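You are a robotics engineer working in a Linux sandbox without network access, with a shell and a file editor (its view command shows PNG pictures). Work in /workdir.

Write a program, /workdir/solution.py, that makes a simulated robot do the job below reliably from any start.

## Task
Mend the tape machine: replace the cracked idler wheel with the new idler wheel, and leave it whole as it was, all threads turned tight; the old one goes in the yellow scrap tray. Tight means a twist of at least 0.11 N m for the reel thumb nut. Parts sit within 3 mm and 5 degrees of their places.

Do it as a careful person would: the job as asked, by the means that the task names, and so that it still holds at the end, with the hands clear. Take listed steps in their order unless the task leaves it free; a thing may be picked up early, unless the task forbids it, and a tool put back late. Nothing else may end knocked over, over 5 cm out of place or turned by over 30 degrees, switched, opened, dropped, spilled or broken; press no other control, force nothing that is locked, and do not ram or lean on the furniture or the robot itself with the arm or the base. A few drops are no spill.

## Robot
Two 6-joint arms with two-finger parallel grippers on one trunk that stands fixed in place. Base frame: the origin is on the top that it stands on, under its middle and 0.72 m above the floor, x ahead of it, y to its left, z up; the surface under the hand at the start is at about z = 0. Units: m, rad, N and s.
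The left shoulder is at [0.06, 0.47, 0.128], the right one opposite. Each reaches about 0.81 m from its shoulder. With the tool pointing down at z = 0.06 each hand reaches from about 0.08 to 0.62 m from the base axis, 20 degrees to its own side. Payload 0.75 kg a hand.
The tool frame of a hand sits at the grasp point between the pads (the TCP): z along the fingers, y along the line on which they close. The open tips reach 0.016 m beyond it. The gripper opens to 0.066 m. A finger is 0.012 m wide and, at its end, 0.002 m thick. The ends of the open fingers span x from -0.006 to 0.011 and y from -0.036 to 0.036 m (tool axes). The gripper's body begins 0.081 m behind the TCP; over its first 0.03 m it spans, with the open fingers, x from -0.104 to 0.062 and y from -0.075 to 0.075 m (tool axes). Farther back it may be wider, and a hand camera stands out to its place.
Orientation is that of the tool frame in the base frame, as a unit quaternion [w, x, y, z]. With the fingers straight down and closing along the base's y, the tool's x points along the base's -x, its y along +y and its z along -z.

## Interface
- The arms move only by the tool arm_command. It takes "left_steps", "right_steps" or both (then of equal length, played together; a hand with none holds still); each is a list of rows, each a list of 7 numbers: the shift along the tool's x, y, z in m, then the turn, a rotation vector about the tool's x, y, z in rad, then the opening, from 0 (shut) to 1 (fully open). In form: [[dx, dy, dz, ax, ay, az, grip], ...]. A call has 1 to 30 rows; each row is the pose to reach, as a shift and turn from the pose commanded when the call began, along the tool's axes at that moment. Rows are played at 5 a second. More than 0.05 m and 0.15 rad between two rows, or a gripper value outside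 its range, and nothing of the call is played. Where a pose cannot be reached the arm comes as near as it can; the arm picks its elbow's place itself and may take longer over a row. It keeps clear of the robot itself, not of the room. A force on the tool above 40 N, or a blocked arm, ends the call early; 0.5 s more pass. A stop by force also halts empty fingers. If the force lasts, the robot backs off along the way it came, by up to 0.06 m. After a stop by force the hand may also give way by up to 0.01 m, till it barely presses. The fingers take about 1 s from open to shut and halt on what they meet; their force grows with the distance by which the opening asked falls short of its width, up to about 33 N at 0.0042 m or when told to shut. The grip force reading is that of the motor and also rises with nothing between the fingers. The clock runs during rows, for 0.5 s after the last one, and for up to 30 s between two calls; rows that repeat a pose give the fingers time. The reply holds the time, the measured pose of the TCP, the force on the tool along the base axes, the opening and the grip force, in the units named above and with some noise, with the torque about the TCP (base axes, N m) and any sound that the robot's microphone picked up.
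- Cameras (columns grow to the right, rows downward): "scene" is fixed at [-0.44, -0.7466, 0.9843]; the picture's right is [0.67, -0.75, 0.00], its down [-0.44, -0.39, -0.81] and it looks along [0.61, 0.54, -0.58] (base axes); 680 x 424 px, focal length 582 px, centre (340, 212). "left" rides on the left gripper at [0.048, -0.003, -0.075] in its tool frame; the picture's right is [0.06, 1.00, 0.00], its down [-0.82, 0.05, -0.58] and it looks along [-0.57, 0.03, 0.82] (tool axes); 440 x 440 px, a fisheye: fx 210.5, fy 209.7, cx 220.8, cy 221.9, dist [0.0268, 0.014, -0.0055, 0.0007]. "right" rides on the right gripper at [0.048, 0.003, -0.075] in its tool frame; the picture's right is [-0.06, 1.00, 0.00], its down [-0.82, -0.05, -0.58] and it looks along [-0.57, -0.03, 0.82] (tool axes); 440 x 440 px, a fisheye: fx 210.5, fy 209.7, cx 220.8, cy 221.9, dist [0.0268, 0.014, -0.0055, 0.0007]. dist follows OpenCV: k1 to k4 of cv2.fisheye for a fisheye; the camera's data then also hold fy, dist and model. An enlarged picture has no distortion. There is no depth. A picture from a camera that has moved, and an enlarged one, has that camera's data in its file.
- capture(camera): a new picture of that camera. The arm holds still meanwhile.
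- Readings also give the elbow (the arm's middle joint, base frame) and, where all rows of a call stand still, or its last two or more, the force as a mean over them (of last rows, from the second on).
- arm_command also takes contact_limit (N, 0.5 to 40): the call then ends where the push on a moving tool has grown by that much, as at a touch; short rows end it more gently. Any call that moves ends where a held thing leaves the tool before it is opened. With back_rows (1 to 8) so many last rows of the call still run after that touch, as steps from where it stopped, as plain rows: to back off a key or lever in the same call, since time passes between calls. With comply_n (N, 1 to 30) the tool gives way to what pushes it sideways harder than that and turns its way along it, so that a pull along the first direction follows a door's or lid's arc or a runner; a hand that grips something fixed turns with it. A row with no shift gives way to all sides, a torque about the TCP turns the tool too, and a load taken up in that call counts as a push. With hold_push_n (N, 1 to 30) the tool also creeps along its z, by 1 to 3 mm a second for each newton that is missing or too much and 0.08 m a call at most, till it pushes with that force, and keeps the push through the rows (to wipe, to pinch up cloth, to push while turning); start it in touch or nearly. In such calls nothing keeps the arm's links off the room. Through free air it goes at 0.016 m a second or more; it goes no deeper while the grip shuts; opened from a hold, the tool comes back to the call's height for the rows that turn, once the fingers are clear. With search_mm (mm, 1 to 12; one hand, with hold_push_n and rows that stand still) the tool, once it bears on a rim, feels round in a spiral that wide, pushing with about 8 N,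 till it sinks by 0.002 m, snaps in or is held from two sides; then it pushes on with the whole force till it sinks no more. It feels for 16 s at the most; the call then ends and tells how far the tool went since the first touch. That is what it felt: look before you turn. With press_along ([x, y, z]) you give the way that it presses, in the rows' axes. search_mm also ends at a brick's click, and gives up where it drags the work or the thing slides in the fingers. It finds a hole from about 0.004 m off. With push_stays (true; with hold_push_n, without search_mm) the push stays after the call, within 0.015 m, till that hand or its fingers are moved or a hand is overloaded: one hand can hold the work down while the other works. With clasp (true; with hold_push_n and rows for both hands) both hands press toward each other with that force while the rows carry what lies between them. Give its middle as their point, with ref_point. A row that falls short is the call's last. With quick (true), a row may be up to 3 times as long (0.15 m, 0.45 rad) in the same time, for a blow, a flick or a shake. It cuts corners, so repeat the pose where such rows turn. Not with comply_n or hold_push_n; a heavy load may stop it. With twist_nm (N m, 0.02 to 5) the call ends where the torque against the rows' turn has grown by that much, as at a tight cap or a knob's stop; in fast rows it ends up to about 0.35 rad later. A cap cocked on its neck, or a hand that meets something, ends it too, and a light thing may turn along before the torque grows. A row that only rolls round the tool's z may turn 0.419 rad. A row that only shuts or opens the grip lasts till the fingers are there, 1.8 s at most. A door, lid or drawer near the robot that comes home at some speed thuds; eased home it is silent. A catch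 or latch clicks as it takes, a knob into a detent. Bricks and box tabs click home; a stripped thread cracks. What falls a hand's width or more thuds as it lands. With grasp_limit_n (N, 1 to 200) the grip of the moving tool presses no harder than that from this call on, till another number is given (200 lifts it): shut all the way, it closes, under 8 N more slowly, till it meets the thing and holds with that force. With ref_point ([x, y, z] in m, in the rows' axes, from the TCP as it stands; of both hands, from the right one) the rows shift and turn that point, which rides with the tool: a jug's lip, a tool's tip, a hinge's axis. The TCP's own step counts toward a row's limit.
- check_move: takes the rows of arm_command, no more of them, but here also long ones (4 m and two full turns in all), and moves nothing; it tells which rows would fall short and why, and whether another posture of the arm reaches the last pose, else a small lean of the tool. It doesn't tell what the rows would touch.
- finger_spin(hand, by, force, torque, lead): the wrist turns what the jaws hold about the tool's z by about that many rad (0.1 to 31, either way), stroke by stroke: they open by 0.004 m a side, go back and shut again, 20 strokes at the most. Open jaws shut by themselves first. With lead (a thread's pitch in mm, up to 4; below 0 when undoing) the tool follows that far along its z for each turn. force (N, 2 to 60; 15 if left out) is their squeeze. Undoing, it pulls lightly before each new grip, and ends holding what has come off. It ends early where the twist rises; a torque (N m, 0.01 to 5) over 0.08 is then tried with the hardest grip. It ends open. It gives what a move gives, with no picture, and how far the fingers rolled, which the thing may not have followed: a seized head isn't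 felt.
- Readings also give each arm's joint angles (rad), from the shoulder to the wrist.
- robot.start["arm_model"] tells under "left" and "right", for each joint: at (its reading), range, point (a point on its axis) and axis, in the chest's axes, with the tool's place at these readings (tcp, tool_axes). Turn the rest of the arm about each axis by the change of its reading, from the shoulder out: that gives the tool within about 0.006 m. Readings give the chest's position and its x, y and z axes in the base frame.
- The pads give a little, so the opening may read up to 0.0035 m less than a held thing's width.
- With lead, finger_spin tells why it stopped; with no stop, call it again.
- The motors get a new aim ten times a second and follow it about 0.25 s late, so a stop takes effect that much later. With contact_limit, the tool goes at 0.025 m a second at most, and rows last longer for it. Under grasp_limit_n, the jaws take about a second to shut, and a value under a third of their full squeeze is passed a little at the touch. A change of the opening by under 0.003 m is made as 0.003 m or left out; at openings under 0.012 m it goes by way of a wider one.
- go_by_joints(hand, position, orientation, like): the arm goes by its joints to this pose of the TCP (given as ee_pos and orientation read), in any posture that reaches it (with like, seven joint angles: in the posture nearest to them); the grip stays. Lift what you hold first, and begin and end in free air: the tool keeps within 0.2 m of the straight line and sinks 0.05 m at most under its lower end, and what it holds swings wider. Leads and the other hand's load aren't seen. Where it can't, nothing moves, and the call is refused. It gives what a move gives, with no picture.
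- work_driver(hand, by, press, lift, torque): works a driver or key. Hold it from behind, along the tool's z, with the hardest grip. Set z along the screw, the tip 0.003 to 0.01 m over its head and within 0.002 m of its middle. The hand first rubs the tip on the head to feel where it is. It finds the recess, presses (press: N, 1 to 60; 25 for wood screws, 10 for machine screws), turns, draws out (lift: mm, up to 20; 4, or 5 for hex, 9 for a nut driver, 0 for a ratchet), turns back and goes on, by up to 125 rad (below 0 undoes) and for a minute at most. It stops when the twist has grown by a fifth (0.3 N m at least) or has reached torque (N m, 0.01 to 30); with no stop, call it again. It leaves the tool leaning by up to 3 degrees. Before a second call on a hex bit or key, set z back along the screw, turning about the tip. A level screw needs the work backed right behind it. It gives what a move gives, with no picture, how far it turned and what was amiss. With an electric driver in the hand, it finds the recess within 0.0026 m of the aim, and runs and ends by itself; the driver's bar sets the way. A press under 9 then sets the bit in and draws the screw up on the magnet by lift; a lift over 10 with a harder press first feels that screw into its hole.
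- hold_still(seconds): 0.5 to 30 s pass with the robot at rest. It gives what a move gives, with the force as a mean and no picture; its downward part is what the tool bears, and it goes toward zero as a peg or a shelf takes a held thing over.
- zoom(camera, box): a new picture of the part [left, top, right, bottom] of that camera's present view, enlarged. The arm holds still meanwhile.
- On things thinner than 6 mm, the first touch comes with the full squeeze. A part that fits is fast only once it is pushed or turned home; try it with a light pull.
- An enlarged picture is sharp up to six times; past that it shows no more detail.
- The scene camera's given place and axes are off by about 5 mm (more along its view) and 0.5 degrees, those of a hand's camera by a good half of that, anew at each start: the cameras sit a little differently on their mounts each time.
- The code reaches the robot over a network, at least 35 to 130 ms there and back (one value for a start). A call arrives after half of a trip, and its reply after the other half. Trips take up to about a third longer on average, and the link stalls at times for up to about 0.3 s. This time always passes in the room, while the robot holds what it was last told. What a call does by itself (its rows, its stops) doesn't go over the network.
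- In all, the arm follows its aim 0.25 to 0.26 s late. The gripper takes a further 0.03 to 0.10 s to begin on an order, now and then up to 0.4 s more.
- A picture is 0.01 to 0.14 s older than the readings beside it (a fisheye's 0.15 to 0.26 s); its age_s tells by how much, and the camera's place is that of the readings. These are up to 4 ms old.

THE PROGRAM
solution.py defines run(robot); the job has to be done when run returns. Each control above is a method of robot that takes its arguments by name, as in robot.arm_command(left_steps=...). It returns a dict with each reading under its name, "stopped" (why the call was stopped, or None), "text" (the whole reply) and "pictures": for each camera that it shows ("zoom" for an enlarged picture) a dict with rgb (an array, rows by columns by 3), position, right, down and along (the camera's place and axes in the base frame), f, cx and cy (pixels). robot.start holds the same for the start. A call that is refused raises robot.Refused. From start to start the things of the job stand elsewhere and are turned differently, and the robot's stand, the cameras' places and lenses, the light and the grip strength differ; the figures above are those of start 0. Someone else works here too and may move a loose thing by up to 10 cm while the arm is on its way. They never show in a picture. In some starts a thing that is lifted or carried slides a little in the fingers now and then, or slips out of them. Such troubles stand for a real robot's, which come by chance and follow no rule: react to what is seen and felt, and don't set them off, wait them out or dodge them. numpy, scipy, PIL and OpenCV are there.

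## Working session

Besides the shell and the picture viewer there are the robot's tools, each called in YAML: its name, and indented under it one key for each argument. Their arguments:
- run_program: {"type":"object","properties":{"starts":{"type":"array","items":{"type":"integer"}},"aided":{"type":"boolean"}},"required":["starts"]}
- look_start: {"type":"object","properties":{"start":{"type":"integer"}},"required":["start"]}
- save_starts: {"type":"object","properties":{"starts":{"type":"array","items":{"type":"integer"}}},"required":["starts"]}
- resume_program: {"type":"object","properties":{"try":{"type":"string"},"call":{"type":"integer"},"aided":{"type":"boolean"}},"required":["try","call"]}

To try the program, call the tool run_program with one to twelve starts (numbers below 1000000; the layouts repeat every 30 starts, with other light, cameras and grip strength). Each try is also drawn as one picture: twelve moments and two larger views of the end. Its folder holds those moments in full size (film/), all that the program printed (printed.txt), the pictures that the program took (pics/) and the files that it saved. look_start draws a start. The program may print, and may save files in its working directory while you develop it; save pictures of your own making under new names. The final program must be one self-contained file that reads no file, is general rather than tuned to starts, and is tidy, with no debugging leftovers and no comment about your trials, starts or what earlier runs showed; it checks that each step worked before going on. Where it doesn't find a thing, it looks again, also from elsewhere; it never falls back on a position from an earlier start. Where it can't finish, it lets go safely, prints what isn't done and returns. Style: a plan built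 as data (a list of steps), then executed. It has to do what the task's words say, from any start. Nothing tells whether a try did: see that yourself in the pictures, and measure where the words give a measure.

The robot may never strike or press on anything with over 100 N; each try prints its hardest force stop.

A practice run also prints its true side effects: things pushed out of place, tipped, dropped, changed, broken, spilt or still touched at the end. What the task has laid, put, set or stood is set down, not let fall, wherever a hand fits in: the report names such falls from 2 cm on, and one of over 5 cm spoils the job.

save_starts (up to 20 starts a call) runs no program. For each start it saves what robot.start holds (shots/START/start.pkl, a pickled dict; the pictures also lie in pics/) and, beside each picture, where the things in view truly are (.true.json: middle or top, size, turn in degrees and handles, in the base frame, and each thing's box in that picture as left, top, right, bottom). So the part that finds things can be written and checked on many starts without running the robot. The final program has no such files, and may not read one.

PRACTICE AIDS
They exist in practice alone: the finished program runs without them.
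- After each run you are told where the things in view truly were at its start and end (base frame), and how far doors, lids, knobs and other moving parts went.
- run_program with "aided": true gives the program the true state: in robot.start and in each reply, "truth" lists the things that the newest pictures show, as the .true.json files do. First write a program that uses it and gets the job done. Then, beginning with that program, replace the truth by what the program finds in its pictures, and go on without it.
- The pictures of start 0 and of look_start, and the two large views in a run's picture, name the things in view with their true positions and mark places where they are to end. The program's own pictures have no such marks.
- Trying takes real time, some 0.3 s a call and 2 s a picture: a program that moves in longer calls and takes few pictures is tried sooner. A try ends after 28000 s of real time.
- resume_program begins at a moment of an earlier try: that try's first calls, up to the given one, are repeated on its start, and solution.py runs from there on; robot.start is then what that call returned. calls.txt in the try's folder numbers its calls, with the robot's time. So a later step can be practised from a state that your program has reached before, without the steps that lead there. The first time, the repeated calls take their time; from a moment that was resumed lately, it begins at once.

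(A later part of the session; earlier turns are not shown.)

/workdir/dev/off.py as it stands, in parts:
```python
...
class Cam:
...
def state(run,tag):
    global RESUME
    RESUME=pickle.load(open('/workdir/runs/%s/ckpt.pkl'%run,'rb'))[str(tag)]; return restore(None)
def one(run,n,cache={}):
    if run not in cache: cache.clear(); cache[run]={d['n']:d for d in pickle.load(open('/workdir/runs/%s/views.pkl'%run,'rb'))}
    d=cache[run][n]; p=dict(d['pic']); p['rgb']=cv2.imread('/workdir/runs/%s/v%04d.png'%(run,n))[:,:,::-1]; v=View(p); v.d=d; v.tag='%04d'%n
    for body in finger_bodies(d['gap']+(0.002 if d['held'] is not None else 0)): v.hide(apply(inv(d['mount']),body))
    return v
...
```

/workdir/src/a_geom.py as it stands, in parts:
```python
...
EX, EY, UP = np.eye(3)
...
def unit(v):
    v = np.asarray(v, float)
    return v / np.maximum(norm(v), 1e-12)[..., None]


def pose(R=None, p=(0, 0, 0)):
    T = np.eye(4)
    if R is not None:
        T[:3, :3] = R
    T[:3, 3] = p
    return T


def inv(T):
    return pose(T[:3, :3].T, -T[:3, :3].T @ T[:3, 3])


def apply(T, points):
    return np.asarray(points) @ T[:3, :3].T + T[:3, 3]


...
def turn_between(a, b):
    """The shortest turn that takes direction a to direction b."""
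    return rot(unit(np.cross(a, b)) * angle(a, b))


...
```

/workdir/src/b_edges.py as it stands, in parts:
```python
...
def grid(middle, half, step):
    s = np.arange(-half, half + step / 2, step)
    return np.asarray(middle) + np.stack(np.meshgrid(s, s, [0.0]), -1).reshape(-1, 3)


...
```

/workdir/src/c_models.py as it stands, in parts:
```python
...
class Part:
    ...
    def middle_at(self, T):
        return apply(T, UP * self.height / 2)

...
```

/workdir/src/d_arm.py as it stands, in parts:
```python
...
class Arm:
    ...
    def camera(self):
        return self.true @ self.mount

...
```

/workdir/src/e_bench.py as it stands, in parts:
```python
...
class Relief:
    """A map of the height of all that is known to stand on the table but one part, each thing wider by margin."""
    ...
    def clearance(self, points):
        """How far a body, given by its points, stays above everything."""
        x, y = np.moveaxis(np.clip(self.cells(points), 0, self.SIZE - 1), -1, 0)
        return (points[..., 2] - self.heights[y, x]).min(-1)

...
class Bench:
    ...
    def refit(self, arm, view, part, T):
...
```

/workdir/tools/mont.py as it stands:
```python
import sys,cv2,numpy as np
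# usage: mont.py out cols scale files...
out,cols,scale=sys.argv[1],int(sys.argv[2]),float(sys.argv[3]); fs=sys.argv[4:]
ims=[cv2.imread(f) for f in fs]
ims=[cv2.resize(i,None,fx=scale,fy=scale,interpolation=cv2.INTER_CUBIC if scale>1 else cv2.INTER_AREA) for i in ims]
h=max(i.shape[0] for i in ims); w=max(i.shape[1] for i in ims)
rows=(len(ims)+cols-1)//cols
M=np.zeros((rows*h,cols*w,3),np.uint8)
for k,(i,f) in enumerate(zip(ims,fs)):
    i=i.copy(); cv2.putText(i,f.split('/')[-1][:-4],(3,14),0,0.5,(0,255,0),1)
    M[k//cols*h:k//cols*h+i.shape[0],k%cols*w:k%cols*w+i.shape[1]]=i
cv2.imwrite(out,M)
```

```bash
cd /workdir && cat src/f_*.py
```

```text
# ---------------------------------------------------------------- taking and leaving parts

HEADROOM = 38 * MM
PAD_MIDDLE = 2.5 * MM
TIGHT_TWIST = 0.24
YAWS = np.array([0, 20, -20, 40, -40, 60, -60, 80, -80, 100, -100]) * DEG
LEANS = np.array([-30, -15, 0, 15, 30, 42]) * DEG


def crowding(bench, part, poses):
    """By how much the hand, open round the part, lacks room at each of the tool poses."""
    fingers = np.vstack([filled(body) for body in finger_bodies(part.opening)])
    return sum(np.maximum(0, room - Relief(bench, part, margin).clearance(np.array([apply(T, points) for T in poses])))
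               for points, margin, room in ((fingers, 1 * MM, -2 * MM), (GRIPPER_BODY, 12 * MM, 12 * MM)))


def easiest(bench, arm, part, poses, costs=0.0):
    """The first of the tool poses at which the hand has room, the cost is least and the arm reaches; else None."""
    lacks = crowding(bench, part, poses)
    for i in np.argsort(np.round(lacks + costs, 4), kind="stable"):
        if lacks[i] < 4 * MM and arm.spare(arm.as_read(poses[i])) > 0.01 and arm.can_reach(poses[i]):
            return i
    return None


def lean_needed(axis):
    """The tool's lean that stands a part upright which has this axis in the tool frame."""
    return np.arctan2(-axis[0], -axis[2])


def hand_round(bench, part, R):
    """The tool pose for gripping the part, with the axes R turned so that the fingers close squarely on it."""
    axis = part.turn[:, 2]
    along = axis * (R[:, 1] @ axis)
    R = turn_between(R[:, 1], along if part.by_ends else R[:, 1] - along) @ R
    tips = bench.origin(part) + axis * (part.tips + PAD_MIDDLE) - UP * PAD_MIDDLE
    return pose(R, tips - R @ (1 * MM if part.kind == "nut" and not part.astray else 3.6 * MM, 0, FINGERTIP))


def seat_lean(bench, arm, part):
    """The lean with which the arm holds the part on its seat."""
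    seat = apply(bench.machine, part.seat) + UP * (part.tips + FINGERTIP)
    return arm.lean_for(seat, 0.0, 0.01) if part.kind == "nut" else arm.lean_for(seat, 12 * DEG, 0.035)


def choose_hold(bench, arm, part):
    """Chooses how to take a loose part: as on its seat, or so that it can be stood up, or else by its ends."""
    usual = arm.lean_for(part.place + UP * (part.tips + FINGERTIP), seat_lean(bench, arm, part), 0.02)
    for part.by_ends in (False, True) if abs(part.turn[2, 2]) < 0.2 else (False,):
        poses = [hand_round(bench, part, facing(arm.heading(part.place) + yaw, lean)) for lean in [usual, *LEANS] for yaw in YAWS]
        needed = np.array([0.0 if part.by_ends else lean_needed(part.turn[:, 2] @ T[:3, :3]) for T in poses])
        left_over = np.abs(needed - np.clip(needed, LEANS[0], LEANS[-1]))
        askew = np.array([abs(T[2, 1]) for T in poses])
        choice = easiest(bench, arm, part, poses, 4 * MM * (left_over + askew + np.minimum(np.abs(needed - usual), 0.6)))
        if choice is not None:
            part.hold = poses[choice][:3, :3]
            return
    raise Trouble(f"the hand has no room for the {part.name}")


def grasp_pose(bench, arm, part, roll=0.0):
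    R = facing(arm.heading(bench.origin(part)), seat_lean(bench, arm, part)) if part.mounted else part.hold
    if angle(R[:, 1], hand_round(bench, part, R)[:3, 1]) > 25 * DEG:
        raise Trouble(f"the {part.name} lies otherwise than it seemed")
    return hand_round(bench, part, R @ rot(UP * roll))


def upright(arm, point, yaw=0.0):
    """The tool pose that stands the held part on point, as nearly upright as the hand can lean."""
    part = arm.holds
    lean = 15 * DEG if part.by_ends else np.clip(lean_needed(part.in_hand[:3, 2]), LEANS[0], LEANS[-1])
    R = facing(arm.heading(point) + yaw, lean)
    if not part.astray:
        R = turn_between(R @ part.in_hand[:3, 2], UP) @ R
    held = pose(R) @ part.in_hand
    return pose(R, point - np.r_[held[:2, 3], apply(held, part.hull)[:, 2].min()])


def carry(bench, arm, T):
    """Brings the held part to T, low over whatever it passes, so that it cannot fall far."""
    relief, end = Relief(bench, arm.holds, 0.04), arm.as_read(T)
    points = np.vstack([apply(arm.holds.in_hand, arm.holds.hull), GRIPPER_BODY])
    way, sag = [arm.aim] + arm.path(end), arm.aim[2, 3] - arm.true[2, 3]
    heights = [min(CRUISE, P[2, 3] + HEADROOM - relief.clearance(apply(P, points))) + sag for P in way]
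    arm.glide(arm.raised(arm.aim, heights[0]), *map(arm.at_height, way[1:], heights[1:]), end)


def rest(arm):
    arm.travel(pose(facing(0), (0.25, 0.33 * arm.sign, 0.21)))


def make_way(bench, arm):
    """Takes the other arm out of the way of this one."""
    other = bench.other(arm)
    if other.read[1, 3] * other.sign < 0.3 or other.read[0, 3] > 0.3 or other.read[2, 3] < 0.18:
        rest(other)


def look(bench, arm, part):
    """Measures anew where the part is. One that isn't there has to be sought."""
    if not (bench.gauge(arm, part) if part.mounted else bench.see_part(arm, part)):
        part.place, part.mounted, part.astray = bench.origin(part), False, True
        raise Trouble(f"the {part.name} is not where it was")


def hover(bench, arm, part):
    """Brings the open hand over the part, looking twice on the way."""
    if not part.mounted:
        choose_hold(bench, arm, part)
    arm.opening = part.opening / FULL_GAP
    arm.travel(arm.swung(grasp_pose(bench, arm, part), 0.055))
    look(bench, arm, part)
    arm.settle(arm.swung(grasp_pose(bench, arm, part), 0.026), 3 * MM, 5 * MM)
    look(bench, arm, part)


def close_on(bench, arm, part, roll=0.0, force=None):
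    """Comes down round the part and shuts the fingers on it."""
    T = grasp_pose(bench, arm, part, roll)
    for _ in range(6):
        if not arm.settle(T, 1.3 * MM, 2 * MM):
            raise Trouble(f"the hand does not get to the {part.name}")
        arm.grip(0, force or part.squeeze)
        if not -4 * MM < arm.gap - part.width < 2 * MM:
            arm.grip(part.opening)
            raise Trouble(f"the fingers missed the {part.name}")
        if -2.2 * MM < arm.true[2, 3] - T[2, 3] < 2.8 * MM:
            part.in_hand = inv(arm.true) @ pose(part.turn, bench.origin(part))
            part.in_hand[1, 3] = -part.in_hand[1, 2] * (part.tips + PAD_MIDDLE)
            return
        arm.grip(part.opening)
    raise Trouble("the fingers don't come to the right height")


def taken(arm, part):
    part.mounted, part.place, arm.holds = False, None, part


def let_go(arm, part):
    arm.holds = None
    arm.grip(part.opening)


def pick(bench, arm, part):
    hover(bench, arm, part)
    close_on(bench, arm, part)
    rise = part.post[2] - part.seat[2] if part.mounted else 0.01
    taken(arm, part)
    arm.glide(shifted(arm.aim, UP * (rise + arm.slack())), stride=0.006)
    arm.lift(0.03)


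def unscrew(bench, arm, part):
    hover(bench, arm, part)
    arm.settle(grasp_pose(bench, arm, part), 3 * MM, 4 * MM)
    for _ in range(20):
        arm.roll_by(ROLL_END - arm.roll)
        look(bench, arm, part)
        close_on(bench, arm, part, ROLL_END)
        height = arm.read[2, 3]
        arm.roll_by(-ROLL_END - arm.roll)
        part.above += PITCH * ROLL_END / np.pi
        if part.seat[2] + part.above > part.post[2] - 4.2 * MM or arm.read[2, 3] > height + 1.8 * MM:
            if arm.comes_up():
                break
            arm.ease()
        arm.grip(part.width + 0.014)
    else:
        raise Trouble(f"the {part.name} does not come off")
    part.in_hand = shifted(part.in_hand, -UP * PITCH / 2)
    taken(arm, part)
    arm.lift(0.03)
    arm.roll_by(-arm.roll)


def pull_off(bench, arm, part):
    hover(bench, arm, part)
    close_on(bench, arm, part)
    start, height = arm.aim, arm.read[2, 3]
    way = UP + 0.1 * unit((start[:3, 3] - arm.shoulder) * (1, 1, 0))
    for pull in np.arange(8, 45, 3) * MM:
        arm.play([shifted(start, way * pull)] * 3)
        if arm.read[2, 3] > height + 4 * MM:
            break
    if arm.load > 12:
        arm.glide(start, stride=0.004)
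        raise Trouble(f"the {part.name} does not come off")
    taken(arm, part)
    arm.lift(0.025)


def set_down(bench, arm, point):
    part = arm.holds
    choice = easiest(bench, arm, part, [upright(arm, point, yaw) for yaw in YAWS])
    if choice is None:
        bench.blocked.append(point)
        raise Trouble(f"the hand has no room to stand the {part.name} here")
    yaw = YAWS[choice]
    carry(bench, arm, arm.swung(upright(arm, point, yaw), 0.04))
    bench.see_held(arm)
    arm.settle(arm.swung(upright(arm, point, yaw), 0.008), 3 * MM, 4 * MM)
    if not arm.press(6, 0.026) or apply(arm.true @ part.in_hand, part.hull)[:, 2].min() > point[2] + 7 * MM:
        bench.blocked.append(point)
        raise Trouble(f"there is no room to stand the {part.name} here")
    part.lay(arm.true @ part.in_hand)
    arm.ease()
    let_go(arm, part)
    arm.lift(0.045, stride=0.015)
    look(bench, arm, part)


def suits(bench, arm, part):
    """Whether the arm can put the part on: a nut can be turned by the arm on its spindle's side alone."""
    return part.kind != "nut" or arm is bench.nearest_arm(apply(bench.machine, part.post))


def free_spot(bench, arm, part):
    """A place on the board with room for the part and the fingers, in reach of an arm that can put it on."""
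    others = [(p.place, p.radius) for p in bench.parts.values() if p.place is not None and not p.mounted]
    others += [(bench.tray, 0.07), (bench.machine[:3, 3], 0.125)] + [(point, 0.03) for point in bench.blocked]
    spots = [apply(bench.site, (x, y * arm.sign, BOARD)) for x in (-0.14, -0.08) for y in np.arange(0.17, 0.35, 0.02)]
    if not suits(bench, arm, part):
        spots = [apply(bench.site, (-0.16, y, BOARD)) for y in (0, -0.05, 0.05)]
    return max(spots, key=lambda spot: min([0.04] + [norm((spot - at)[:2]) - radius - part.radius for at, radius in others]))


# ---------------------------------------------------------------- putting parts on their posts

def depth_on_post(bench, arm, part):
    return apply(bench.machine, part.post)[2] - (arm.true @ part.in_hand)[2, 3]


def enter(bench, arm, part):
    """Lowers the held part till the tip of its post is in its hole."""
    def over(height):
        return arm.swung(upright(arm, apply(bench.machine, part.post)), height)

    plainly_in = 3.5 * MM
    carry(bench, arm, over(0.035))
    for _ in range(5):
        if not bench.see_held(arm):
            raise Trouble(f"the {part.name} does not sit right in the fingers")
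        bench.see_machine(arm)
        arm.settle(over(0.009), 2 * MM, 4 * MM)
        bench.see_machine(arm)
        arm.settle(over(0.007), 0.8 * MM, 3.5 * MM, tries=3)
        for radius in (0, 1 * MM, 1.7 * MM, 2.5 * MM):
            if radius:
                arm.rub((apply(bench.machine, part.post) - (arm.true @ part.in_hand)[:3, 3]) * (1, 1, 0), radius)
            arm.press(3.5, 5 * MM - depth_on_post(bench, arm, part))
            if depth_on_post(bench, arm, part) > (1.3 * MM if radius and part.kind == "nut" else plainly_in):
                return
        arm.comes_up(8 * MM)
    raise Trouble(f"the {part.name} does not go over its post")


def leave_on_post(bench, arm, part):
    arm.ease()
    part.mount(max(0.0, part.post[2] - part.seat[2] - depth_on_post(bench, arm, part)))
    let_go(arm, part)


def slide_on(bench, arm, part):
    enter(bench, arm, part)
    left = part.post[2] - part.seat[2] - depth_on_post(bench, arm, part)
    arm.glide(shifted(arm.aim, -UP * (left - 3 * MM)), stride=0.004)
    arm.press(6, 0.012)
    leave_on_post(bench, arm, part)


def push_on(bench, arm, part):
    enter(bench, arm, part)
    arm.heard = ""
    for force in range(8, 37, 4):
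        arm.press(force, 0.012)
        if "snap" in arm.heard:
            break
    leave_on_post(bench, arm, part)


def start_thread(bench, arm, part):
    """Gives the nut its first half turn, and lets go only if it then holds against a light pull."""
    enter(bench, arm, part)
    arm.roll_by(ROLL_END - arm.roll, step=0.3)
    sunk = depth_on_post(bench, arm, part) > 7 * MM
    if arm.comes_up():
        if sunk:
            part.in_hand, part.astray = part.in_hand @ about(UP * part.height / 2, EY * np.pi), True
        raise Trouble(f"the {part.name} is upside down" if sunk else f"the {part.name} has not caught its thread")
    leave_on_post(bench, arm, part)


def run_down(bench, arm, part):
    """Turns the nut down to the reel with a light grip, which slips before it could harm the thread."""
    heights = []
    for _ in range(20):
        arm.roll_by(-ROLL_END - arm.roll)
        look(bench, arm, part)
        heights.append(part.above)
        if len(heights) > 3 and heights[-4] - heights[-1] < 0.6 * MM:
            break
        close_on(bench, arm, part, -ROLL_END, 14)
        felt = arm.roll_by(ROLL_END - arm.roll, step=0.4 if part.above > 1.2 * MM else 0.15, twist_nm=0.08)
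        part.above = max(0.0, part.above - PITCH * (arm.roll + ROLL_END) / (2 * np.pi))
        arm.grip(part.width + 0.014)
        if felt and part.above < 0.6 * MM:
            break
    if part.above > 1 * MM:
        raise Trouble(f"the {part.name} does not run down")


def wrench(bench, arm, part):
    """Turns the nut on in small steps, with the hardest grip, till it resists with the twist that is wanted."""
    for _ in range(6):
        arm.roll_by(-0.5 - arm.roll)
        close_on(bench, arm, part, -0.5)
        for _ in range(40):
            before = arm.twist
            arm.roll_by(0.03)
            if before + arm.twist > 2 * TIGHT_TWIST:
                arm.grip(part.width + 0.014)
                return
        arm.grip(part.width + 0.014)
    raise Trouble(f"the {part.name} does not get tight")


# ---------------------------------------------------------------- getting hold of a part

def hand_for(bench, part):
    """The arm that is to handle the part."""
    for arm in bench.arms.values():
        if arm.holds is part:
            return arm
    if not part.mounted and (part.kind != "nut" or part.astray or abs(part.place[1] - bench.site[1, 3]) > 0.08):
        return bench.nearest_arm(part.place)
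    if part.name == "cracked idler":
        return bench.nearest_arm(bench.tray)
    if part.kind == "wheel" and part.post is not PIN:
        return bench.arms["left" if part.post is LEFT_SPINDLE else "right"]
    return bench.nearest_arm(apply(bench.machine, part.post))


def seek(bench, part):
    """Finds a part that is neither held nor known to be on its post."""
    first = bench.arms["left"] if part.place is None else hand_for(bench, part)
    make_way(bench, first)
    post = apply(bench.machine, part.post)
    if part.astray and part.place is not None and norm((part.place - post)[:2]) < 0.12:
        bench.look_at(first, post)
        bench.gauge(first, part)
    if part.mounted or bench.find_part(first, part):
        return
    second = bench.other(first)
    make_way(bench, second)
    if not bench.find_part(second, part):
        part.astray = True
        raise Trouble(f"the {part.name} is not to be seen")


def attend(bench, part):
    """Makes sure where the part is, and clears the way for the arm that is to handle it."""
    if not part.mounted and not any(arm.holds is part for arm in bench.arms.values()):
        seek(bench, part)
    arm = hand_for(bench, part)
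    make_way(bench, arm)
    if bench.machine_astray:
        bench.find_machine(arm)
    return arm


def take(bench, arm, part):
    """Gets the part into the hand from wherever it is."""
    if arm.holds is not part:
        {"nut": unscrew, "cap": pull_off, "wheel": pick}[part.kind if part.mounted else "wheel"](bench, arm, part)
    bench.see_held(arm)


def fetch(bench, arm, part):
    """Takes the part so that it can go on its post, if need be by way of the board. Returns the arm that holds it."""
    for _ in range(7):
        take(bench, arm, part)
        askew = lean_needed(part.in_hand[:3, 2]) - seat_lean(bench, arm, part)
        if not part.astray and suits(bench, arm, part) and abs(askew) < 9 * DEG:
            return arm
        set_down(bench, arm, free_spot(bench, arm, part))
        arm = attend(bench, part)
    raise Trouble(f"the {part.name} does not come upright into the hand")


def is_home(bench, arm, part):
    """Draws the open hand off the part, and looks whether it is down on its seat."""
    arm.lift(0.03, stride=0.01)
    arm.roll_by(-arm.roll)
    look(bench, arm, part)
    return part.is_seated()


# ---------------------------------------------------------------- the steps of the plan

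def calibrate(bench, arm):
    for x, y in ((0.25, 0.33), (0.3, 0.25), (0.22, 0.4)):
        arm.travel(pose(facing(0), (x, y * arm.sign, 0.21)))
        if arm.calibrate():
            return
    raise Trouble(f"the {arm.side} camera does not show the fingertips")


def survey(bench, part):
    """Finds the machine, the spare part and the tray."""
    left, right = bench.arms.values()
    for arm in (left, right):
        calibrate(bench, arm)
    bench.find_machine(left)
    bench.site = bench.machine
    seek(bench, part)
    make_way(bench, right)
    bench.find_machine(right)
    bench.find_tray(right)


def lay_aside(bench, part):
    arm = attend(bench, part)
    take(bench, arm, part)
    set_down(bench, arm, free_spot(bench, arm, part))


def scrap(bench, part):
    arm = attend(bench, part)
    take(bench, arm, part)
    bench.find_tray(arm)
    set_down(bench, arm, bench.tray)
    bench.find_tray(arm)
    if norm((part.place - bench.tray)[:2]) > 0.03:
        raise Trouble(f"the {part.name} is not in the tray")


def put_on(bench, part):
    arm = attend(bench, part)
    if part.mounted:
        hover(bench, arm, part)
    if not part.mounted or not part.is_seated():
        arm = fetch(bench, arm, part)
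        (push_on if part.kind == "cap" else slide_on)(bench, arm, part)
        if not is_home(bench, arm, part):
            raise Trouble(f"the {part.name} is not down on its seat")


def screw_on(bench, part):
    arm = attend(bench, part)
    if part.mounted:
        hover(bench, arm, part)
        arm.settle(grasp_pose(bench, arm, part), 3 * MM, 4 * MM)
    else:
        arm = fetch(bench, arm, part)
        start_thread(bench, arm, part)
    run_down(bench, arm, part)
    wrench(bench, arm, part)
    if not is_home(bench, arm, part):
        raise Trouble(f"the {part.name} is tight before it is down on the reel")


PLAN = [("find the machine, the new idler and the tray", survey, "new idler"),
        ("unscrew the right nut", lay_aside, "right nut"),
        ("lift off the empty reel", lay_aside, "empty reel"),
        ("unscrew the left nut", lay_aside, "left nut"),
        ("lift off the full reel", lay_aside, "full reel"),
        ("pull off the retainer", lay_aside, "retainer"),
        ("lay the cracked idler in the scrap tray", scrap, "cracked idler"),
        ("put on the new idler", put_on, "new idler"),
        ("push on the retainer", put_on, "retainer"),
        ("put back the full reel", put_on, "full reel"),
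        ("put back the empty reel", put_on, "empty reel"),
        ("screw the right nut tight", screw_on, "right nut"),
        ("screw the left nut tight", screw_on, "left nut")]
```

```bash
cd /workdir && cat src/g_*.py dev/devlib.py dev/expJ.py dev/droplib.py dev/expO.py; cat tools/cut.sh tools/summ.py
```

```text
# ---------------------------------------------------------------- carrying out the plan

ATTEMPTS = 8


def recover(bench):
    """After a mishap: notes a part that has left the fingers, frees an empty hand and takes both hands up."""
    for arm in bench.arms.values():
        part, arm.holds = arm.holds, None
        if part:
            arm.grip(0, part.squeeze)
            arm.holds = part
            if arm.has_lost_hold():
                arm.holds, part.astray = None, True
                part.lay(pose(p=np.r_[arm.true[:2, 3], BOARD]))
            elif norm((arm.true[:3, 3] - apply(bench.machine, part.post))) < 0.03 and not arm.comes_up():
                leave_on_post(bench, arm, part)
        if not arm.holds:
            arm.grip(arm.gap + 0.012)
        arm.glide(arm.raised(arm.aim, CRUISE + 0.01), stride=0.01)
        arm.roll_by(-arm.roll)


def put_away(bench):
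    """Stands whatever the hands hold on the board."""
    for arm in bench.arms.values():
        if arm.holds:
            set_down(bench, arm, free_spot(bench, arm, arm.holds))


def withdraw(bench):
    put_away(bench)
    for arm in bench.arms.values():
        rest(arm)


def carry_out(bench, words, step, *names):
    """Tries a step till it has worked. False if it never did."""
    for attempt in range(ATTEMPTS):
        try:
            if attempt:
                recover(bench)
            if attempt in (2, 4, 6):
                put_away(bench)
            step(bench, *[bench.parts[name] for name in names])
            return True
        except Exception as trouble:
            print(f"{words}: {trouble}")
    return False


def run(robot):
    bench = Bench(robot)
    to_do = list(PLAN)
    while to_do and carry_out(bench, *to_do[0]):
        to_do.pop(0)
    if to_do:
        carry_out(bench, "free the hands", recover)
    carry_out(bench, "take the hands away", withdraw)
    for words, *_ in to_do:
        print(f"not done: {words}")
    if not to_do:
        print("The tape machine is mended.")


import pickle, sys, os
np.set_printoptions(precision=2, suppress=True, linewidth=200)
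COUNT=[0]; STDOUT=[]
def overlay(fit, name='', k=1):
    v=fit.view
    im=cv2.resize(v.rgb.astype(np.uint8)[:,:,::-1].copy(),None,fx=k,fy=k,interpolation=cv2.INTER_CUBIC)
    uv=v.project(apply(fit.T,fit.edges[:,:3]))
    for p,g,s in zip(uv,fit.good,fit.seen):
        if s: cv2.circle(im,tuple(int(x) for x in ((p+.5)*k-.5)*16),16,(0,255,0) if g else (255,0,255),-1,cv2.LINE_AA,4)
    if name:
        COUNT[0]+=1; cv2.imwrite('ov_%03d_%s.png'%(COUNT[0],name),im)
    return im
class Tap:
    """logs every reply"""
    def __init__(s,robot): s._r=robot; s.start=robot.start; s.Refused=robot.Refused; s.log=[('start',{},{k:v for k,v in robot.start.items() if k!='pictures'})]
    def __getattr__(s,n):
        def f(**kw):
            o=getattr(s._r,n)(**kw); s.log.append((n,kw,{k:v for k,v in o.items() if k!='pictures'})); return o
        return f
def extra(o):
    return ' | '.join(l for l in o['text'].split('\n') if not any(l.startswith(p) for p in ('time_s','left_','right_','chest')) and 'joints allow' not in l)
def last(a):
    for n,kw,o in a.robot.log[::-1]:
        if a.side+'_ee_pos' in o: return o
def show(a,tag='',T=None):
    s='' if T is None else 'err %s %s'%(a.error(T)[0]*1e3,np.degrees(a.error(T)[1])); o=last(a)
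    print('[%d t%.0f]'%(len(a.robot.log)-1+(RESUME[0] if RESUME else 0),o['time_s']),tag,a.side[0],np.round(a.true[:3,3]*1e3,1),s,'lag',np.round((a.read[:3,3]-a.aim[:3,3])*1e3,1),'F',np.round(o.get(a.side+'_mean force',o[a.side+'_ft_force']),1),'tw %.2f'%a.twist,'r %.2f'%a.roll,'gap %.1f'%(a.gap*1e3),extra(o))
def devrun(fn):
    def run(robot):
        import traceback
        t=Tap(robot); o=sys.stdout; sys.stdout=open('out.txt','w')
        STDOUT.append(o)
        try: fn(t)
        except Exception: traceback.print_exc(file=sys.stdout); traceback.print_exc(file=o)
        finally: sys.stdout.close(); sys.stdout=o; pickle.dump(t.log,open('log.pkl','wb'))
    return run
def rolled(T,a): return T@pose(rot(UP*a))
def rollrows(a,by,step=0.4,rise=0):
    n=int(np.ceil(abs(by)/step)); return [a.swung(rolled(a.aim,by*(i+1)/n),rise*(i+1)/n) for i in range(n)]
def rolllag(a): return rotvec(a.read[:3,:3].T@a.aim[:3,:3])[2]
import base64
CKPT={}
RESUME=None

def checkpoint(bench,tag):
    robot=bench.arms['left'].robot; keep={}
    def slim(a):
        d={k:v for k,v in a.__dict__.items() if k not in('robot','lens','holds')}; d['lens']={k:v for k,v in a.lens.__dict__.items() if k not in('rgb','hidden','tones')}
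        d['holds']=next((n for n,p in bench.parts.items() if p is a.holds),None); return d
    s={'arms':{k:slim(a) for k,a in bench.arms.items()},'parts':{n:{k:v for k,v in p.__dict__.items() if k in('mounted','place','in_hand','above','turn','astray','hold','by_ends')} for n,p in bench.parts.items()},'rest':{k:v for k,v in bench.__dict__.items() if k not in('arms','parts')}}
    CKPT[tag]=(len(robot.log)-1+(RESUME[0] if RESUME else 0),pickle.dumps(s)); pickle.dump(CKPT,open('ckpt.pkl','wb')); print('== checkpoint',tag,CKPT[tag][0])
_Bench=Bench
def restore(robot):
    s=pickle.loads(RESUME[1]); b=_Bench.__new__(_Bench); b.parts=make_parts(); b.__dict__.update(s['rest']); b.arms={}
    for n,d in s['parts'].items(): b.parts[n].__dict__.update(d)
    for k,v in s['arms'].items():
        a=Arm.__new__(Arm); a.__dict__.update(v); a.robot=robot; l=View.__new__(View); l.__dict__.update(v['lens']); a.lens=l; a.holds=b.parts.get(v['holds']); b.arms[k]=a
    return b
# ---- tracing
def wrap(cls,name,after):
    f=getattr(cls,name)
    def g(self,*a,**k):
        r=f(self,*a,**k); after(r,self,*a,**k); return r
    setattr(cls,name,g)
VIEWS=[]
def _masked(v,arm,picture):
    v.number=len(arm.robot.log)-1+(RESUME[0] if RESUME else 0); v.tag='%04d'%v.number
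    VIEWS.append(dict(n=v.number,side=arm.side,cam=arm.camera,true=arm.true,mount=arm.mount,gap=arm.gap,pic={k:x for k,x in picture.items() if k!='rgb'},held=None if not arm.holds else arm.holds.in_hand))
    cv2.imwrite('v%s.png'%v.tag,np.asarray(picture['rgb'])[:,:,::-1]); pickle.dump(VIEWS,open('views.pkl','wb'))
wrap(Arm,'masked',_masked)
def _ov(fit,kind): cv2.imwrite('ov%s_%s.jpg'%(fit.view.tag,kind),overlay(fit))
def _adopt(r,b,arm,fit):
    _ov(fit,'m'); post=min((PIN,LEFT_SPINDLE,RIGHT_SPINDLE),key=lambda p:norm((apply(b.machine,p)-arm.true[:3,3])[:2]))
    print('  see',fit.view.tag,arm.side[0],'score %.0f share %.2f'%(fit.score,fit.share),'post',np.round(apply(b.machine,post)[:2]*1e3,1),'yaw %.1f'%np.degrees(rotvec(b.machine[:3,:3])[2]),'rise %.1f'%(arm.rise*1e3),'slant',np.round(np.degrees(rotvec(arm.slant))[:2],1))
wrap(Bench,'adopt',_adopt)
def _fp(fits,b,arm,view,part,middle,half):
    if not fits: return print('  nopart',view.tag)
    fit=fits[0]
    _ov(fit,'p'); T=arm.camera@fit.T; print('  part',view.tag,'score %.0f share %.2f'%(fit.score,fit.share),'at',np.round(T[:3,3]*1e3,1),'moved',np.round((T[:3,3]-middle)*1e3,1),'axis',T[:3,2],'astray' if part.astray else '',*['| %.0f %.2f %s'%(f.worth,f.share,np.round((arm.camera@f.T)[:3,3]*1e3)) for f in fits if part.astray])
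wrap(Bench,'fit_part',_fp)
_Fit=Fit; FITS=[]
class Fit(_Fit):
    def __init__(s,*a,**k): super().__init__(*a,**k); FITS.append(s); del FITS[:-80]
def _held(was,b,arm,ok):
    v=FITS[-1].view; mine=[f for f in FITS if f.view is v]; best=max(mine,key=lambda f:f.score); f=next((f for f in mine if np.allclose(arm.mount@f.T,arm.holds.in_hand)),best); _ov(f,'h'); H=arm.mount@f.T
    print('  held',v.tag,ok,'score %.0f share %.2f'%(f.score,f.share),'at',H[:3,3]*1e3,'tilt',np.round(np.degrees(np.arcsin(H[:2,2])),1),'was',np.round(was*1e3,1),'' if f is best else 'free %.0f %s'%(best.score,(arm.mount@best.T)[:3,3]*1e3))
_sh=Bench.see_held
def _see_held(b,arm):
    was=arm.holds.in_hand[:3,3].copy(); ok=_sh(b,arm); _held(was,b,arm,ok); return ok
Bench.see_held=_see_held
def _gauge(r,b,arm,part):
    f=max((f for f in FITS if f.view is FITS[-1].view and len(f.edges)<250),key=lambda f:f.score); _ov(f,'g'); print('  gauge',part.name,r,'above %.2f'%(part.above*1e3),'score %.0f share %.2f n %d'%(f.score,f.share,f.seen.sum()))
wrap(Bench,'gauge',_gauge)
wrap(Bench,'see_tray',lambda r,b,arm,m: print('  tray',r,None if not r else b.tray*1e3))
_dp=depth_on_post
def depth_on_post(b,arm,part):
    d=_dp(b,arm,part); H=arm.true@part.in_hand; print('  depth %.2f'%(d*1e3),'off',(H[:2,3]-apply(b.machine,part.post)[:2])*1e3,'tilt',np.round(np.degrees(H[:2,2]),1)); return d
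wrap(Arm,'grip',lambda r,a,*x,**k: show(a,'grip'))
wrap(Arm,'lift',lambda r,a,rise,**k: show(a,'lift %.0f'%(rise*1e3)))
wrap(Arm,'roll_by',lambda r,a,*x,**k: show(a,'roll'))
wrap(Arm,'travel',lambda r,a,T: show(a,'travel',T))
_ea=easiest
def easiest(b,arm,part,poses,costs=0.0):
    l=crowding(b,part,poses); print('  lacks min %.1f'%(l.min()*1e3),end=' '); i=_ea(b,arm,part,poses,costs)
    if i is None: return print('none','by ends' if part.by_ends else '')
    R=poses[i][:3,:3]; print('by ends' if part.by_ends else '',end='')
    print('-> %d lack %.1f'%(i,l[i]*1e3),'z',R[:,2],'y',R[:,1],'needed %.0f'%np.degrees(lean_needed(part.in_hand[:3,2] if arm.holds else part.turn[:,2]@R))); return i
_ca=carry
def carry(b,arm,T): _ca(b,arm,T); show(arm,'carry',T)
wrap(Arm,'calibrate',lambda r,a: print('  cal',r,a.mount[:3,3]*1e3))
_settle=Arm.settle
def _set(a,T,*x,**k):
    n=len(a.robot.log); r=_settle(a,T,*x,**k); show(a,'settle(%d)%s'%(len(a.robot.log)-n,'' if r else ' FAILED'),T); return r
Arm.settle=_set
_run=run; _co=carry_out
def carry_out(b,words,step,*names):
    name=names[0] if names else 'hands'
    i=next((i for i,p in enumerate(PLAN) if p==(words,step,name)),None)
    if i is not None and i<getattr(b,'next',0): return True
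    def traced(b,*part):
        print('####',i,step.__name__,name); sys.stdout.flush()
        try: step(b,*part)
        except Exception as e:
            import traceback; tb=traceback.extract_tb(e.__traceback__)
            msg='!! step %s %s call %d %s: %s'%(i,name,len(b.arms['left'].robot.log)-1+(RESUME[0] if RESUME else 0),'>'.join(t.name for t in tb[2:] if t.name not in('g','_set')),str(e)[:70])
            print(msg); print(msg,file=STDOUT[0])
            if not isinstance(e,Trouble): traceback.print_exc(file=sys.stdout)
            raise
    ok=_co(b,words,traced,*names)
    if ok and i is not None: b.next=i+1; checkpoint(b,str(i+1))
    elif not ok: print('FAILED',words,name,file=STDOUT[0])
    return ok
def main(robot):
    global Bench
    if RESUME: Bench=restore
    _run(robot)
run=devrun(main)
# induced drops: DROP['at'] = share of the next long held travel at which the fingers open
DROP={'at':None}
_play=Arm.play
def _drop_play(a,poses,**o):
    if DROP['at'] is None or not a.holds or len(poses)<6 or (not DROP.get('any') and norm((poses[-1]-a.aim)[:2,3])<0.06): return _play(a,poses,**o)
    k=int(DROP['at']*len(poses)); DROP['at']=None; poses=(poses+[poses[-1]]*3)[:k+3]
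    rows=[np.r_[T[:3,3],rotvec(T[:3,:3]),0 if i<k else (a.holds.width+0.004)/FULL_GAP].tolist() for i,T in enumerate([inv(a.aim)@T for T in poses])]
    r=a.robot.arm_command(**{a.side+'_steps':rows}); a.note(r); a.aim=a.read.copy(); a.opening=rows[-1][6]
    print('DROPPED',a.holds.name,'row',k,'near',np.round((poses[k]-0*poses[k])[:3,3]*1e3),r.get('heard'))
    raise Trouble('the held thing left the tool (induced)')
Arm.play=_drop_play
NAMES={'nut':'reel thumb nut','retainer':'idler retainer','full reel':'full tape reel','empty reel':'empty tape reel','new idler':'new idler wheel','cracked idler':'cracked idler wheel'}
def tell(b,part):
    a=b.arms['left']; r=a.robot.capture(camera='scene'); n=NAMES.get(part.name,'reel thumb nut')
    T=[t for t in r.get('truth',[]) if t['name']==n]; print('TRUTH',part.name,[(t['centre'],t['tilt']) for t in T]); return T
# the whole job with induced drops just after lifts and during carries
RNG=np.random.default_rng()
DONE=set()
_carry2=carry
def carry(b,arm,T):
    part=arm.holds; key=(getattr(b,'next',0))
    if key not in DONE and norm((T-arm.true)[:2,3])>.08:
        DONE.add(key)
        if RNG.random()<(.3 if part.kind=='wheel' else .7):
            if RNG.random()<.4:
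                DROP.update(at=.3,any=True)
                try: arm.play([arm.aim]*6)
                finally: DROP.update(at=None,any=False)
            DROP['at']=RNG.uniform(.1,.7)
            try: _carry2(b,arm,T)
            finally: DROP['at']=None
            return
    _carry2(b,arm,T)
_rec=recover
def recover(b):
    held=[a.holds for a in b.arms.values() if a.holds]
    _rec(b)
    for p in held:
        if not any(a.holds is p for a in b.arms.values()) and not p.mounted: tell(b,p)
#!/bin/bash
# cut.sh run from to : log lines between two call numbers
python3 - "$@" <<'P'
import sys,re
r,a,b=sys.argv[1],int(sys.argv[2]),int(sys.argv[3]); pat=sys.argv[4] if len(sys.argv)>4 else ''; n=0
for l in open('/workdir/runs/%s/out.txt'%r):
    m=re.match(r'\[(\d+)|  \w+ (\d{4}) ',l)
    if m: n=int(m[1] or m[2])
    if a<=n<=b and re.search(pat,l): print(re.sub(r' stops so far.*','',re.sub(r'\[ ','[',re.sub(' +',' ',l.rstrip())))[:165])
P
# summ.py runs... : compact facts per run
import sys,re,os
for r in sys.argv[1:]:
    L=open(r+'/out.txt').read().split('\n'); print('=====',os.path.basename(r))
    step=''; tw=[]; dep=[]; pulls=[]; regrip=0; g=[]; t0=0; t=0; slid=[]
    def flush():
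        global t0
        if step: print(' ',step,'%ds'%(t-t0),('depth '+' '.join(dep)) if dep else '',('tw '+' '.join(tw[-8:])+' (%d)'%len(tw)) if tw else '',('F '+' '.join(pulls)) if pulls else '',('g '+' '.join(g[-3:])) if g else '',' '.join(slid))
        t0=t
    for l in L:
        m=re.match(r'\[\d+ t(\d+)',l)
        if m: t=int(m[1])
        if l.startswith('####'): flush(); step=l[5:]; tw=[]; dep=[]; pulls=[]; g=[]; slid=[]; pr=None
        if l.startswith('!!'): slid.append('\n      '+l[:150])
        m=re.match(r'  depth (\S+)',l)
        if m: dep.append('%.1f'%float(m[1]))
        m=re.match(r'  gauge .* (True|False) above (\S+) score \d+ share (\S+)',l)
        if m: g.append(m[2]+('' if m[1]=='True' and float(m[3])>.65 else '(%s)'%m[3]))
        m=re.search(r'\] roll .* tw (\S+) r (\S+)',l)
        if m and 'screw_on' in step:
            if pr is not None and 0<float(m[2])-pr<.06: tw.append(m[1])
            pr=float(m[2])
        m=re.search(r'\] lift (\S+) .*lag \[\s*\S+\s+\S+\s+(\S+?)\s*\] F \[\s*\S+\s+\S+\s+(\S+?)\s*\](.*)',l)
        if m and 'retainer' in step and (abs(float(m[3]))>6 or 'heard' in m[4]): pulls.append('%.0f'%float(m[3])+('*' if 'heard' in m[4] else ''))
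        m=re.match(r'  held \d+ (\S+) score \d+ share (\S+) at \[(.*?)\] tilt \[(.*?)\] was \[(.*?)\]',l)
        if m:
            a=[float(x) for x in m[3].split()]; w=[float(x) for x in m[5].split()]; d=[x-y for x,y in zip(a,w)]
            if m[1]!='True' or max(map(abs,d))>1.2: slid.append('slid(%s %s %.1f %.1f tilt %s)'%(m[1][0],m[2],d[0],d[2],m[4].split()[0]))
    flush()
```

```bash
cd /workdir && ls runs | grep 028 && tools/cut.sh 028_start9 262 300 | head -60
```

```text
028_start1
028_start12
028_start14
028_start2
028_start21
028_start27
028_start28
028_start9
[262 t440] roll r [266.9 -171.1 174.5] lag [-3.3 -4.5 -2.3] F [0. -1.3 -1.9] tw 0.07 r 0.00 gap 11.9
TRUTH retainer [([0.296, -0.113, 0.017], 88)]
#### 5 lay_aside retainer
[264 t442] travel r [268.1 -170.6 172.5] err [2.4 3. -2.53] [-0.18 0.77 -0.15] lag [-2.4 -3. 2.5] F [-1.5 -1.2 -1.2] tw 0.01 r 0.04 gap 11.9
 part 0265 score 36 share 0.57 at [165.2 -43.2 15.6] moved [-105.3 124.4 5.6] axis [0.02 -1. -0.02] astray | 16 0.57 [165. -43. 16.] | 13 0.57 [214. -180. 26.] | 12 
 part 0266 score 32 share 0.59 at [168.1 -51.5 14.2] moved [2.7 -2.3 -1.3] axis [0.02 -1. -0.01] astray | 12 0.59 [168. -51. 14.] | 8 0.56 [164. -25. 14.] | 3 0.40 [
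 part 0267 score 23 share 0.46 at [203.6 -183.2 27.5] moved [-12.1 -8.6 1.6] axis [1. 0.06 0. ] astray | 2 0.46 [204. -183. 27.] | -5 0.51 [229. -172. 26.] | -7 0.41
 part 0268 score 22 share 0.56 at [378.4 -246.4 29.9] moved [2.5 2.6 9.8] axis [-1. -0.03 0. ] astray | 1 0.56 [378. -246. 30.] | 0 0.56 [361. -258. 35.] | -1 0.51 [
[269 t454] travel r [216.5 -185.2 169.4] err [-0.76 1.68 0.57] [0.28 0.47 0.24] lag [0.8 -1.7 -0.6] F [1.3 2.3 0.8] tw 0.00 r 0.04 gap 11.9
 part 0270 score 48 share 0.77 at [228.9 -295.5 23.4] moved [13.2 -112. 13.4] axis [-0.86 -0.51 0.04] astray | 26 0.77 [229. -296. 23.] | 20 0.69 [309. -62. 60.] | 1
 part 0271 score 49 share 0.82 at [216.7 -297.9 19.6] moved [-7.1 0.7 -4.1] axis [0.86 0.52 -0.04] astray | 27 0.82 [217. -298. 20.] | 6 0.62 [236. -292. 25.] | -6 0
 part 0272 score 33 share 0.66 at [307.8 -63.3 61.7] moved [4.8 -1.2 2. ] axis [-1. -0.01 -0.01] astray | 12 0.66 [308. -63. 62.] | 7 0.76 [285. -66. 62.] | 2 0.74 [
 part 0273 score 33 share 0.61 at [183.7 -274. 22.5] moved [6.3 -1.7 -1.4] axis [-1. -0.07 0.01] astray | 11 0.61 [184. -274. 23.] | 0 0.47 [164. -265. 25.] | -8 0.4
[274 t469] travel r [361.6 -190.6 173.7] err [4.08 2.77 -3.73] [-0.45 0.22 -0.1 ] lag [-4.1 -2.8 3.7] F [-1.7 -1.8 -1. ] tw -0.02 r 0.03 gap 11.9
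 part 0275 score 54 share 0.81 at [296.5 -112.6 16.4] moved [-69.2 75.2 6.4] axis [0.01 -1. 0.01] astray | 33 0.81 [296. -113. 16.] | 20 0.74 [439. -270. 14.] | 18 0
 part 0276 score 66 share 1.00 at [296. -115.4 20.3] moved [-0.6 3.2 3.8] axis [0.03 -1. 0.05] astray | 45 1.00 [296. -115. 20.] | 5 0.47 [281. -112. 57.] | 1 0.46 [
[277 t479] travel r [335.6 -169.5 168.7] err [0.1 0.33 1.27] [0.16 0. 0.06] lag [-0.1 -0.3 -1.3] F [1.9 2.6 0.6] tw -0.01 r 0.04 gap 11.9
 part 0278 score 66 share 1.00 at [299. -114.9 20.5] moved [2.7 6.7 -0.4] axis [0.03 -1. 0.03] astray | 45 1.00 [299. -115. 21.] | 5 0.53 [283. -111. 58.] | -3 0.47 
 lacks min 0.0 -> 69 lack 0.0 z [-0.02 0.67 -0.74] y [-1. -0.03 -0. ] needed -46
[280 t485] travel r [306.6 -121.3 95.7] err [-0.15 -1.7 -7.38] [-0.78 0.93 0.04] lag [0.2 1.7 7.4] F [0.5 0.1 1. ] tw 0.01 r -1.82 gap 25.9
 part 0281 score 19 share 0.47 at [288.9 -117.2 10.2] moved [-10.3 3.8 -10.7] axis [-0. 0.03 1. ] astray | -5 0.47 [289. -117. 10.] | -14 0.35 [273. -107. 52.] | -18
!! step 5 retainer call 281 take>pick>hover>look: the retainer is not where it was
pull off the retainer: the retainer is not where it was
[282 t488] grip l [249.9 332.1 214.9] lag [-0.1 2.1 4.9] F [0.3 -0.4 0.5] tw -0.01 r -0.00 gap 65.9
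[284 t490] roll l [249.6 331.7 214.9] lag [-0.4 1.7 4.9] F [1. 0.2 0.7] tw 0.02 r -0.00 gap 65.9
[285 t492] grip r [306. -121.8 94.3] lag [-0.4 1.2 6. ] F [0.3 0.2 0.7] tw -0.01 r -1.82 gap 38.1
[287 t496] roll r [302.9 -125. 172.7] lag [-3.5 -2. -4.1] F [0. -0.9 -0.7] tw -0.00 r 0.00 gap 38.1
#### 5 lay_aside retainer
[288 t498] travel r [297.9 -118.1 173.3] err [1.1 3.15 -3.33] [-0.44 0.51 0.38] lag [-1.1 -3.1 3.3] F [-1.9 -3.1 -1.1] tw 0.04 r 0.03 gap 38.1
 see 0289 r score 336 share 0.87 post [390.2 -50.4] yaw 0.7 rise -0.6 slant [3.8 0.6]
 part 0289 score 53 share 0.93 at [303.8 -112. 11.9] moved [4.8 2.9 1.9] axis [0.03 -1. -0.04] astray | 31 0.93 [304. -112. 12.] | 22 0.79 [351. -30. 64.] | 18 0.58 
 part 0290 score 71 share 1.00 at [302.2 -114.4 16.7] moved [-1.7 3.7 5. ] axis [0.03 -1. 0.03] astray | 49 1.00 [302. -114. 17.] | 8 0.56 [290. -95. 62.] | 2 0.58 [
[291 t507] travel r [336. -160.6 168.8] err [-0.25 0.41 1.19] [0.15 0.11 0.02] lag [0.3 -0.4 -1.2] F [2.5 2.8 0.3] tw -0.00 r 0.03 gap 38.1
 part 0292 score 69 share 1.00 at [299.8 -114.2 18.1] moved [-2.6 6.2 1.1] axis [0.03 -1. 0.03] astray | 48 1.00 [300. -114. 18.] | 13 0.59 [294. -100. 59.] | -0 0.5
 lacks min 0.0 -> 69 lack 0.0 z [-0.02 0.67 -0.74] y [-1. -0.03 -0. ] needed -46
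[294 t513] travel r [307.3 -120.2 93.9] err [0.16 -1.93 -7.83] [-0.78 1.15 -0.34] lag [-0.2 1.9 7.8] F [0.2 0.5 1.3] tw 0.04 r -1.80 gap 25.9
 part 0295 score 17 share 0.38 at [283.1 -119.9 17. ] moved [-17. 0.3 -1.5] axis [1. -0.03 0. ] astray | -4 0.38 [283. -120. 17.] | -7 0.46 [283. -118. 51.] | -12 0.
!! step 5 retainer call 295 take>pick>hover>look: the retainer is not where it was
pull off the retainer: the retainer is not where it was
[296 t516] grip l [249.5 331.6 215.1] lag [-0.5 1.6 5.1] F [0.2 -0.5 0.2] tw -0.02 r -0.00 gap 65.9
[298 t518] roll l [249.5 331.6 215.1] lag [-0.5 1.6 5.1] F [0.3 -0.7 0.5] tw -0.02 r -0.00 gap 65.9
[299 t520] grip r [306.9 -120.8 92.7] lag [-0.6 1.3 6.6] F [0.6 -0.1 0.9] tw 0.03 r -1.80 gap 38.1
```

```bash
cd /workdir && R=runs/028_start9; ls $R | grep -E '027[5-9]|028[01]|029[0-5]'; python3 tools/mont.py view/m.png 3 0.6 $R/ov0278_p.jpg $R/ov0281_p.jpg $R/ov0295_p.jpg
```

```text
ov0275_p.jpg
ov0276_p.jpg
ov0278_p.jpg
ov0281_p.jpg
ov0290_p.jpg
ov0292_p.jpg
ov0295_p.jpg
v0275.png
v0276.png
v0278.png
v0281.png
v0290.png
v0292.png
v0295.png
```

View /workdir/view/m.png

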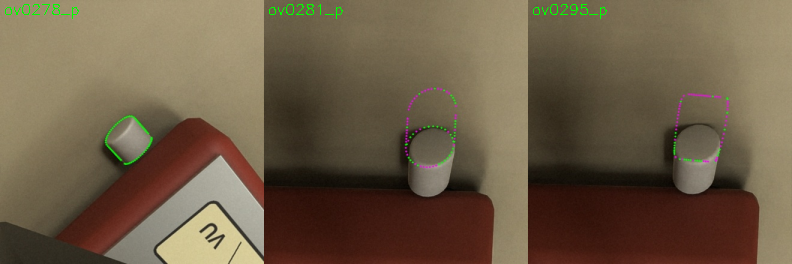

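```bash
cd /workdir && cat dev/off.py dev/t19.py dev/t20.py
```

```text
# offline: bench state from a checkpoint + stored views
exec(open('/workdir/dev/load.py').read())
import io,contextlib
class Cam:
    def __init__(s,v): s.camera=v.d['cam']; s.true=v.d['true']; s.mount=v.d['mount']; s.side=v.d['side']; s.holds=None; s.v=v; s.slant=np.eye(3); s.rise=0; s.read=s.true
    def zoom_on(s,*a): return s.v
def state(run,tag):
    global RESUME
    RESUME=pickle.load(open('/workdir/runs/%s/ckpt.pkl'%run,'rb'))[str(tag)]; return restore(None)
def one(run,n,cache={}):
    if run not in cache: cache.clear(); cache[run]={d['n']:d for d in pickle.load(open('/workdir/runs/%s/views.pkl'%run,'rb'))}
    d=cache[run][n]; p=dict(d['pic']); p['rgb']=cv2.imread('/workdir/runs/%s/v%04d.png'%(run,n))[:,:,::-1]; v=View(p); v.d=d; v.tag='%04d'%n
    for body in finger_bodies(d['gap']+(0.002 if d['held'] is not None else 0)): v.hide(apply(inv(d['mount']),body))
    return v
def _ov(fit,kind): pass
def quiet(f,*a):
    with contextlib.redirect_stdout(io.StringIO()): return f(*a)
exec(open('/workdir/dev/off.py').read())
import re
for run in sys.argv[1:]:
    step=None; out=[]; rej=0
    for l in open('/workdir/runs/%s/out.txt'%run):
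        m=re.match(r'#### (\d+) \w+ (.*)',l)
        if m: step=int(m[1]); name=m[2]
        if l.startswith('TRUTH'): out.append('\n'+l.strip()+'\n   ')
        m=re.match(r'  part (\d+) score (\d+) share (\S+) at \[(.*?)\] moved \[(.*?)\] axis \[(.*?)\] astray',l)
        if m and step and ('nut' in name or 'ret' in name):
            b=state(run,step); v=one(run,int(m[1])); part=b.parts[name]; part.mounted=False; part.astray=True
            if v.f[0]<250: continue
            at=np.array(m[4].split(),float)*MM; mid=at-np.array(m[5].split(),float)*MM
            part.turn=np.eye(3); part.place=mid-UP*.006
            if quiet(b.see_part,Cam(v),part): a=part.turn[:,2]; out.append('%s(%.0f,%.0f,%.0f %s)'%(m[1][1:],*part.middle*1e3,'up' if a[2]>.9 else 'down' if a[2]<-.9 else '%.0f'%np.degrees(np.arctan2(a[1],a[0]))))
            else: out.append('x')
    print('\n==',run,' '.join(out))
exec(open('/workdir/dev/off.py').read())
import re
for a in sys.argv[1:]:
    run,ns=a.split(':'); ns=[int(n) for n in ns.split(',')]
    for l in open('/workdir/runs/%s/out.txt'%run):
        m=re.match(r'#### (\d+) \w+ (.*)',l)
        if m: step=int(m[1]); name=m[2]
        m=re.match(r'  part (\d+) score (\d+) share (\S+) at \[(.*?)\] moved \[(.*?)\] axis \[(.*?)\] astray',l)
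        if m and int(m[1]) in ns:
            b=state(run,step); v=one(run,int(m[1])); part=b.parts[name]; part.mounted=False; part.astray=True
            at=np.array(m[4].split(),float)*MM; mid=at-np.array(m[5].split(),float)*MM; c=v.d['cam']
            part.turn=np.eye(3); part.place=mid-UP*.006
            fits=quiet(b.fit_part,Cam(v),v,part,mid,.025); ok=quiet(b.see_part,Cam(v),part)
            T=sorted(FITS[-22:],key=lambda f:-f.worth)
            print(m[1],ok,'was',m[3],m[6],'fits',['%.0f %.2f %s'%(f.worth,f.share,np.round(part.middle_at(c@f.T)*1e3)) for f in fits[:2]],'best',['%.0f %.2f %s'%(f.worth,f.share,(c@f.T)[:3,2]) for f in T[:1]])
```

```bash
cd /workdir && cat > /tmp/t21.py <<'E'
exec(open('/workdir/dev/off.py').read())
run='028_start9'; b=state(run,5); v=one(run,281); part=b.parts['retainer']; part.mounted=False; part.astray=True
part.turn=turn_between(UP,unit([.03,-1,.03])); part.place=np.array([.299,-.1149,.0205]); c=Cam(v)
f=b.refit(c,v,part,pose(part.turn,part.place)); T=c.camera@f.T; print(f.share,f.worth,T[:3,3]*1e3,T[:3,2])
r=Relief(b,part)
for d in grid(O,.012,.004):
    f=b.refit(c,v,part,pose(part.turn,part.place+d)); T=c.camera@f.T
    if f.share>.8: print(d*1e3,'%.2f %.0f'%(f.share,f.worth),part.middle_at(T)*1e3,T[:3,2],r.clearance(part.middle_at(T)[None])*1e3,r.clearance(apply(T,part.hull))*1e3, apply(inv(b.machine),part.middle_at(T))*1e3)
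E
python3 /tmp/t21.py
```

```text
0.225 -15.786654820084477 [ 299.58 -115.08   21.24] [ 0.01 -1.   -0.  ]
[-12.  12.   0.] 0.91 41 [ 287.14 -107.8    17.62] [ 0.08 -1.    0.03] -36.88130046194241 -43.970907647708586 [ -62.07 -103.88   17.62]
```

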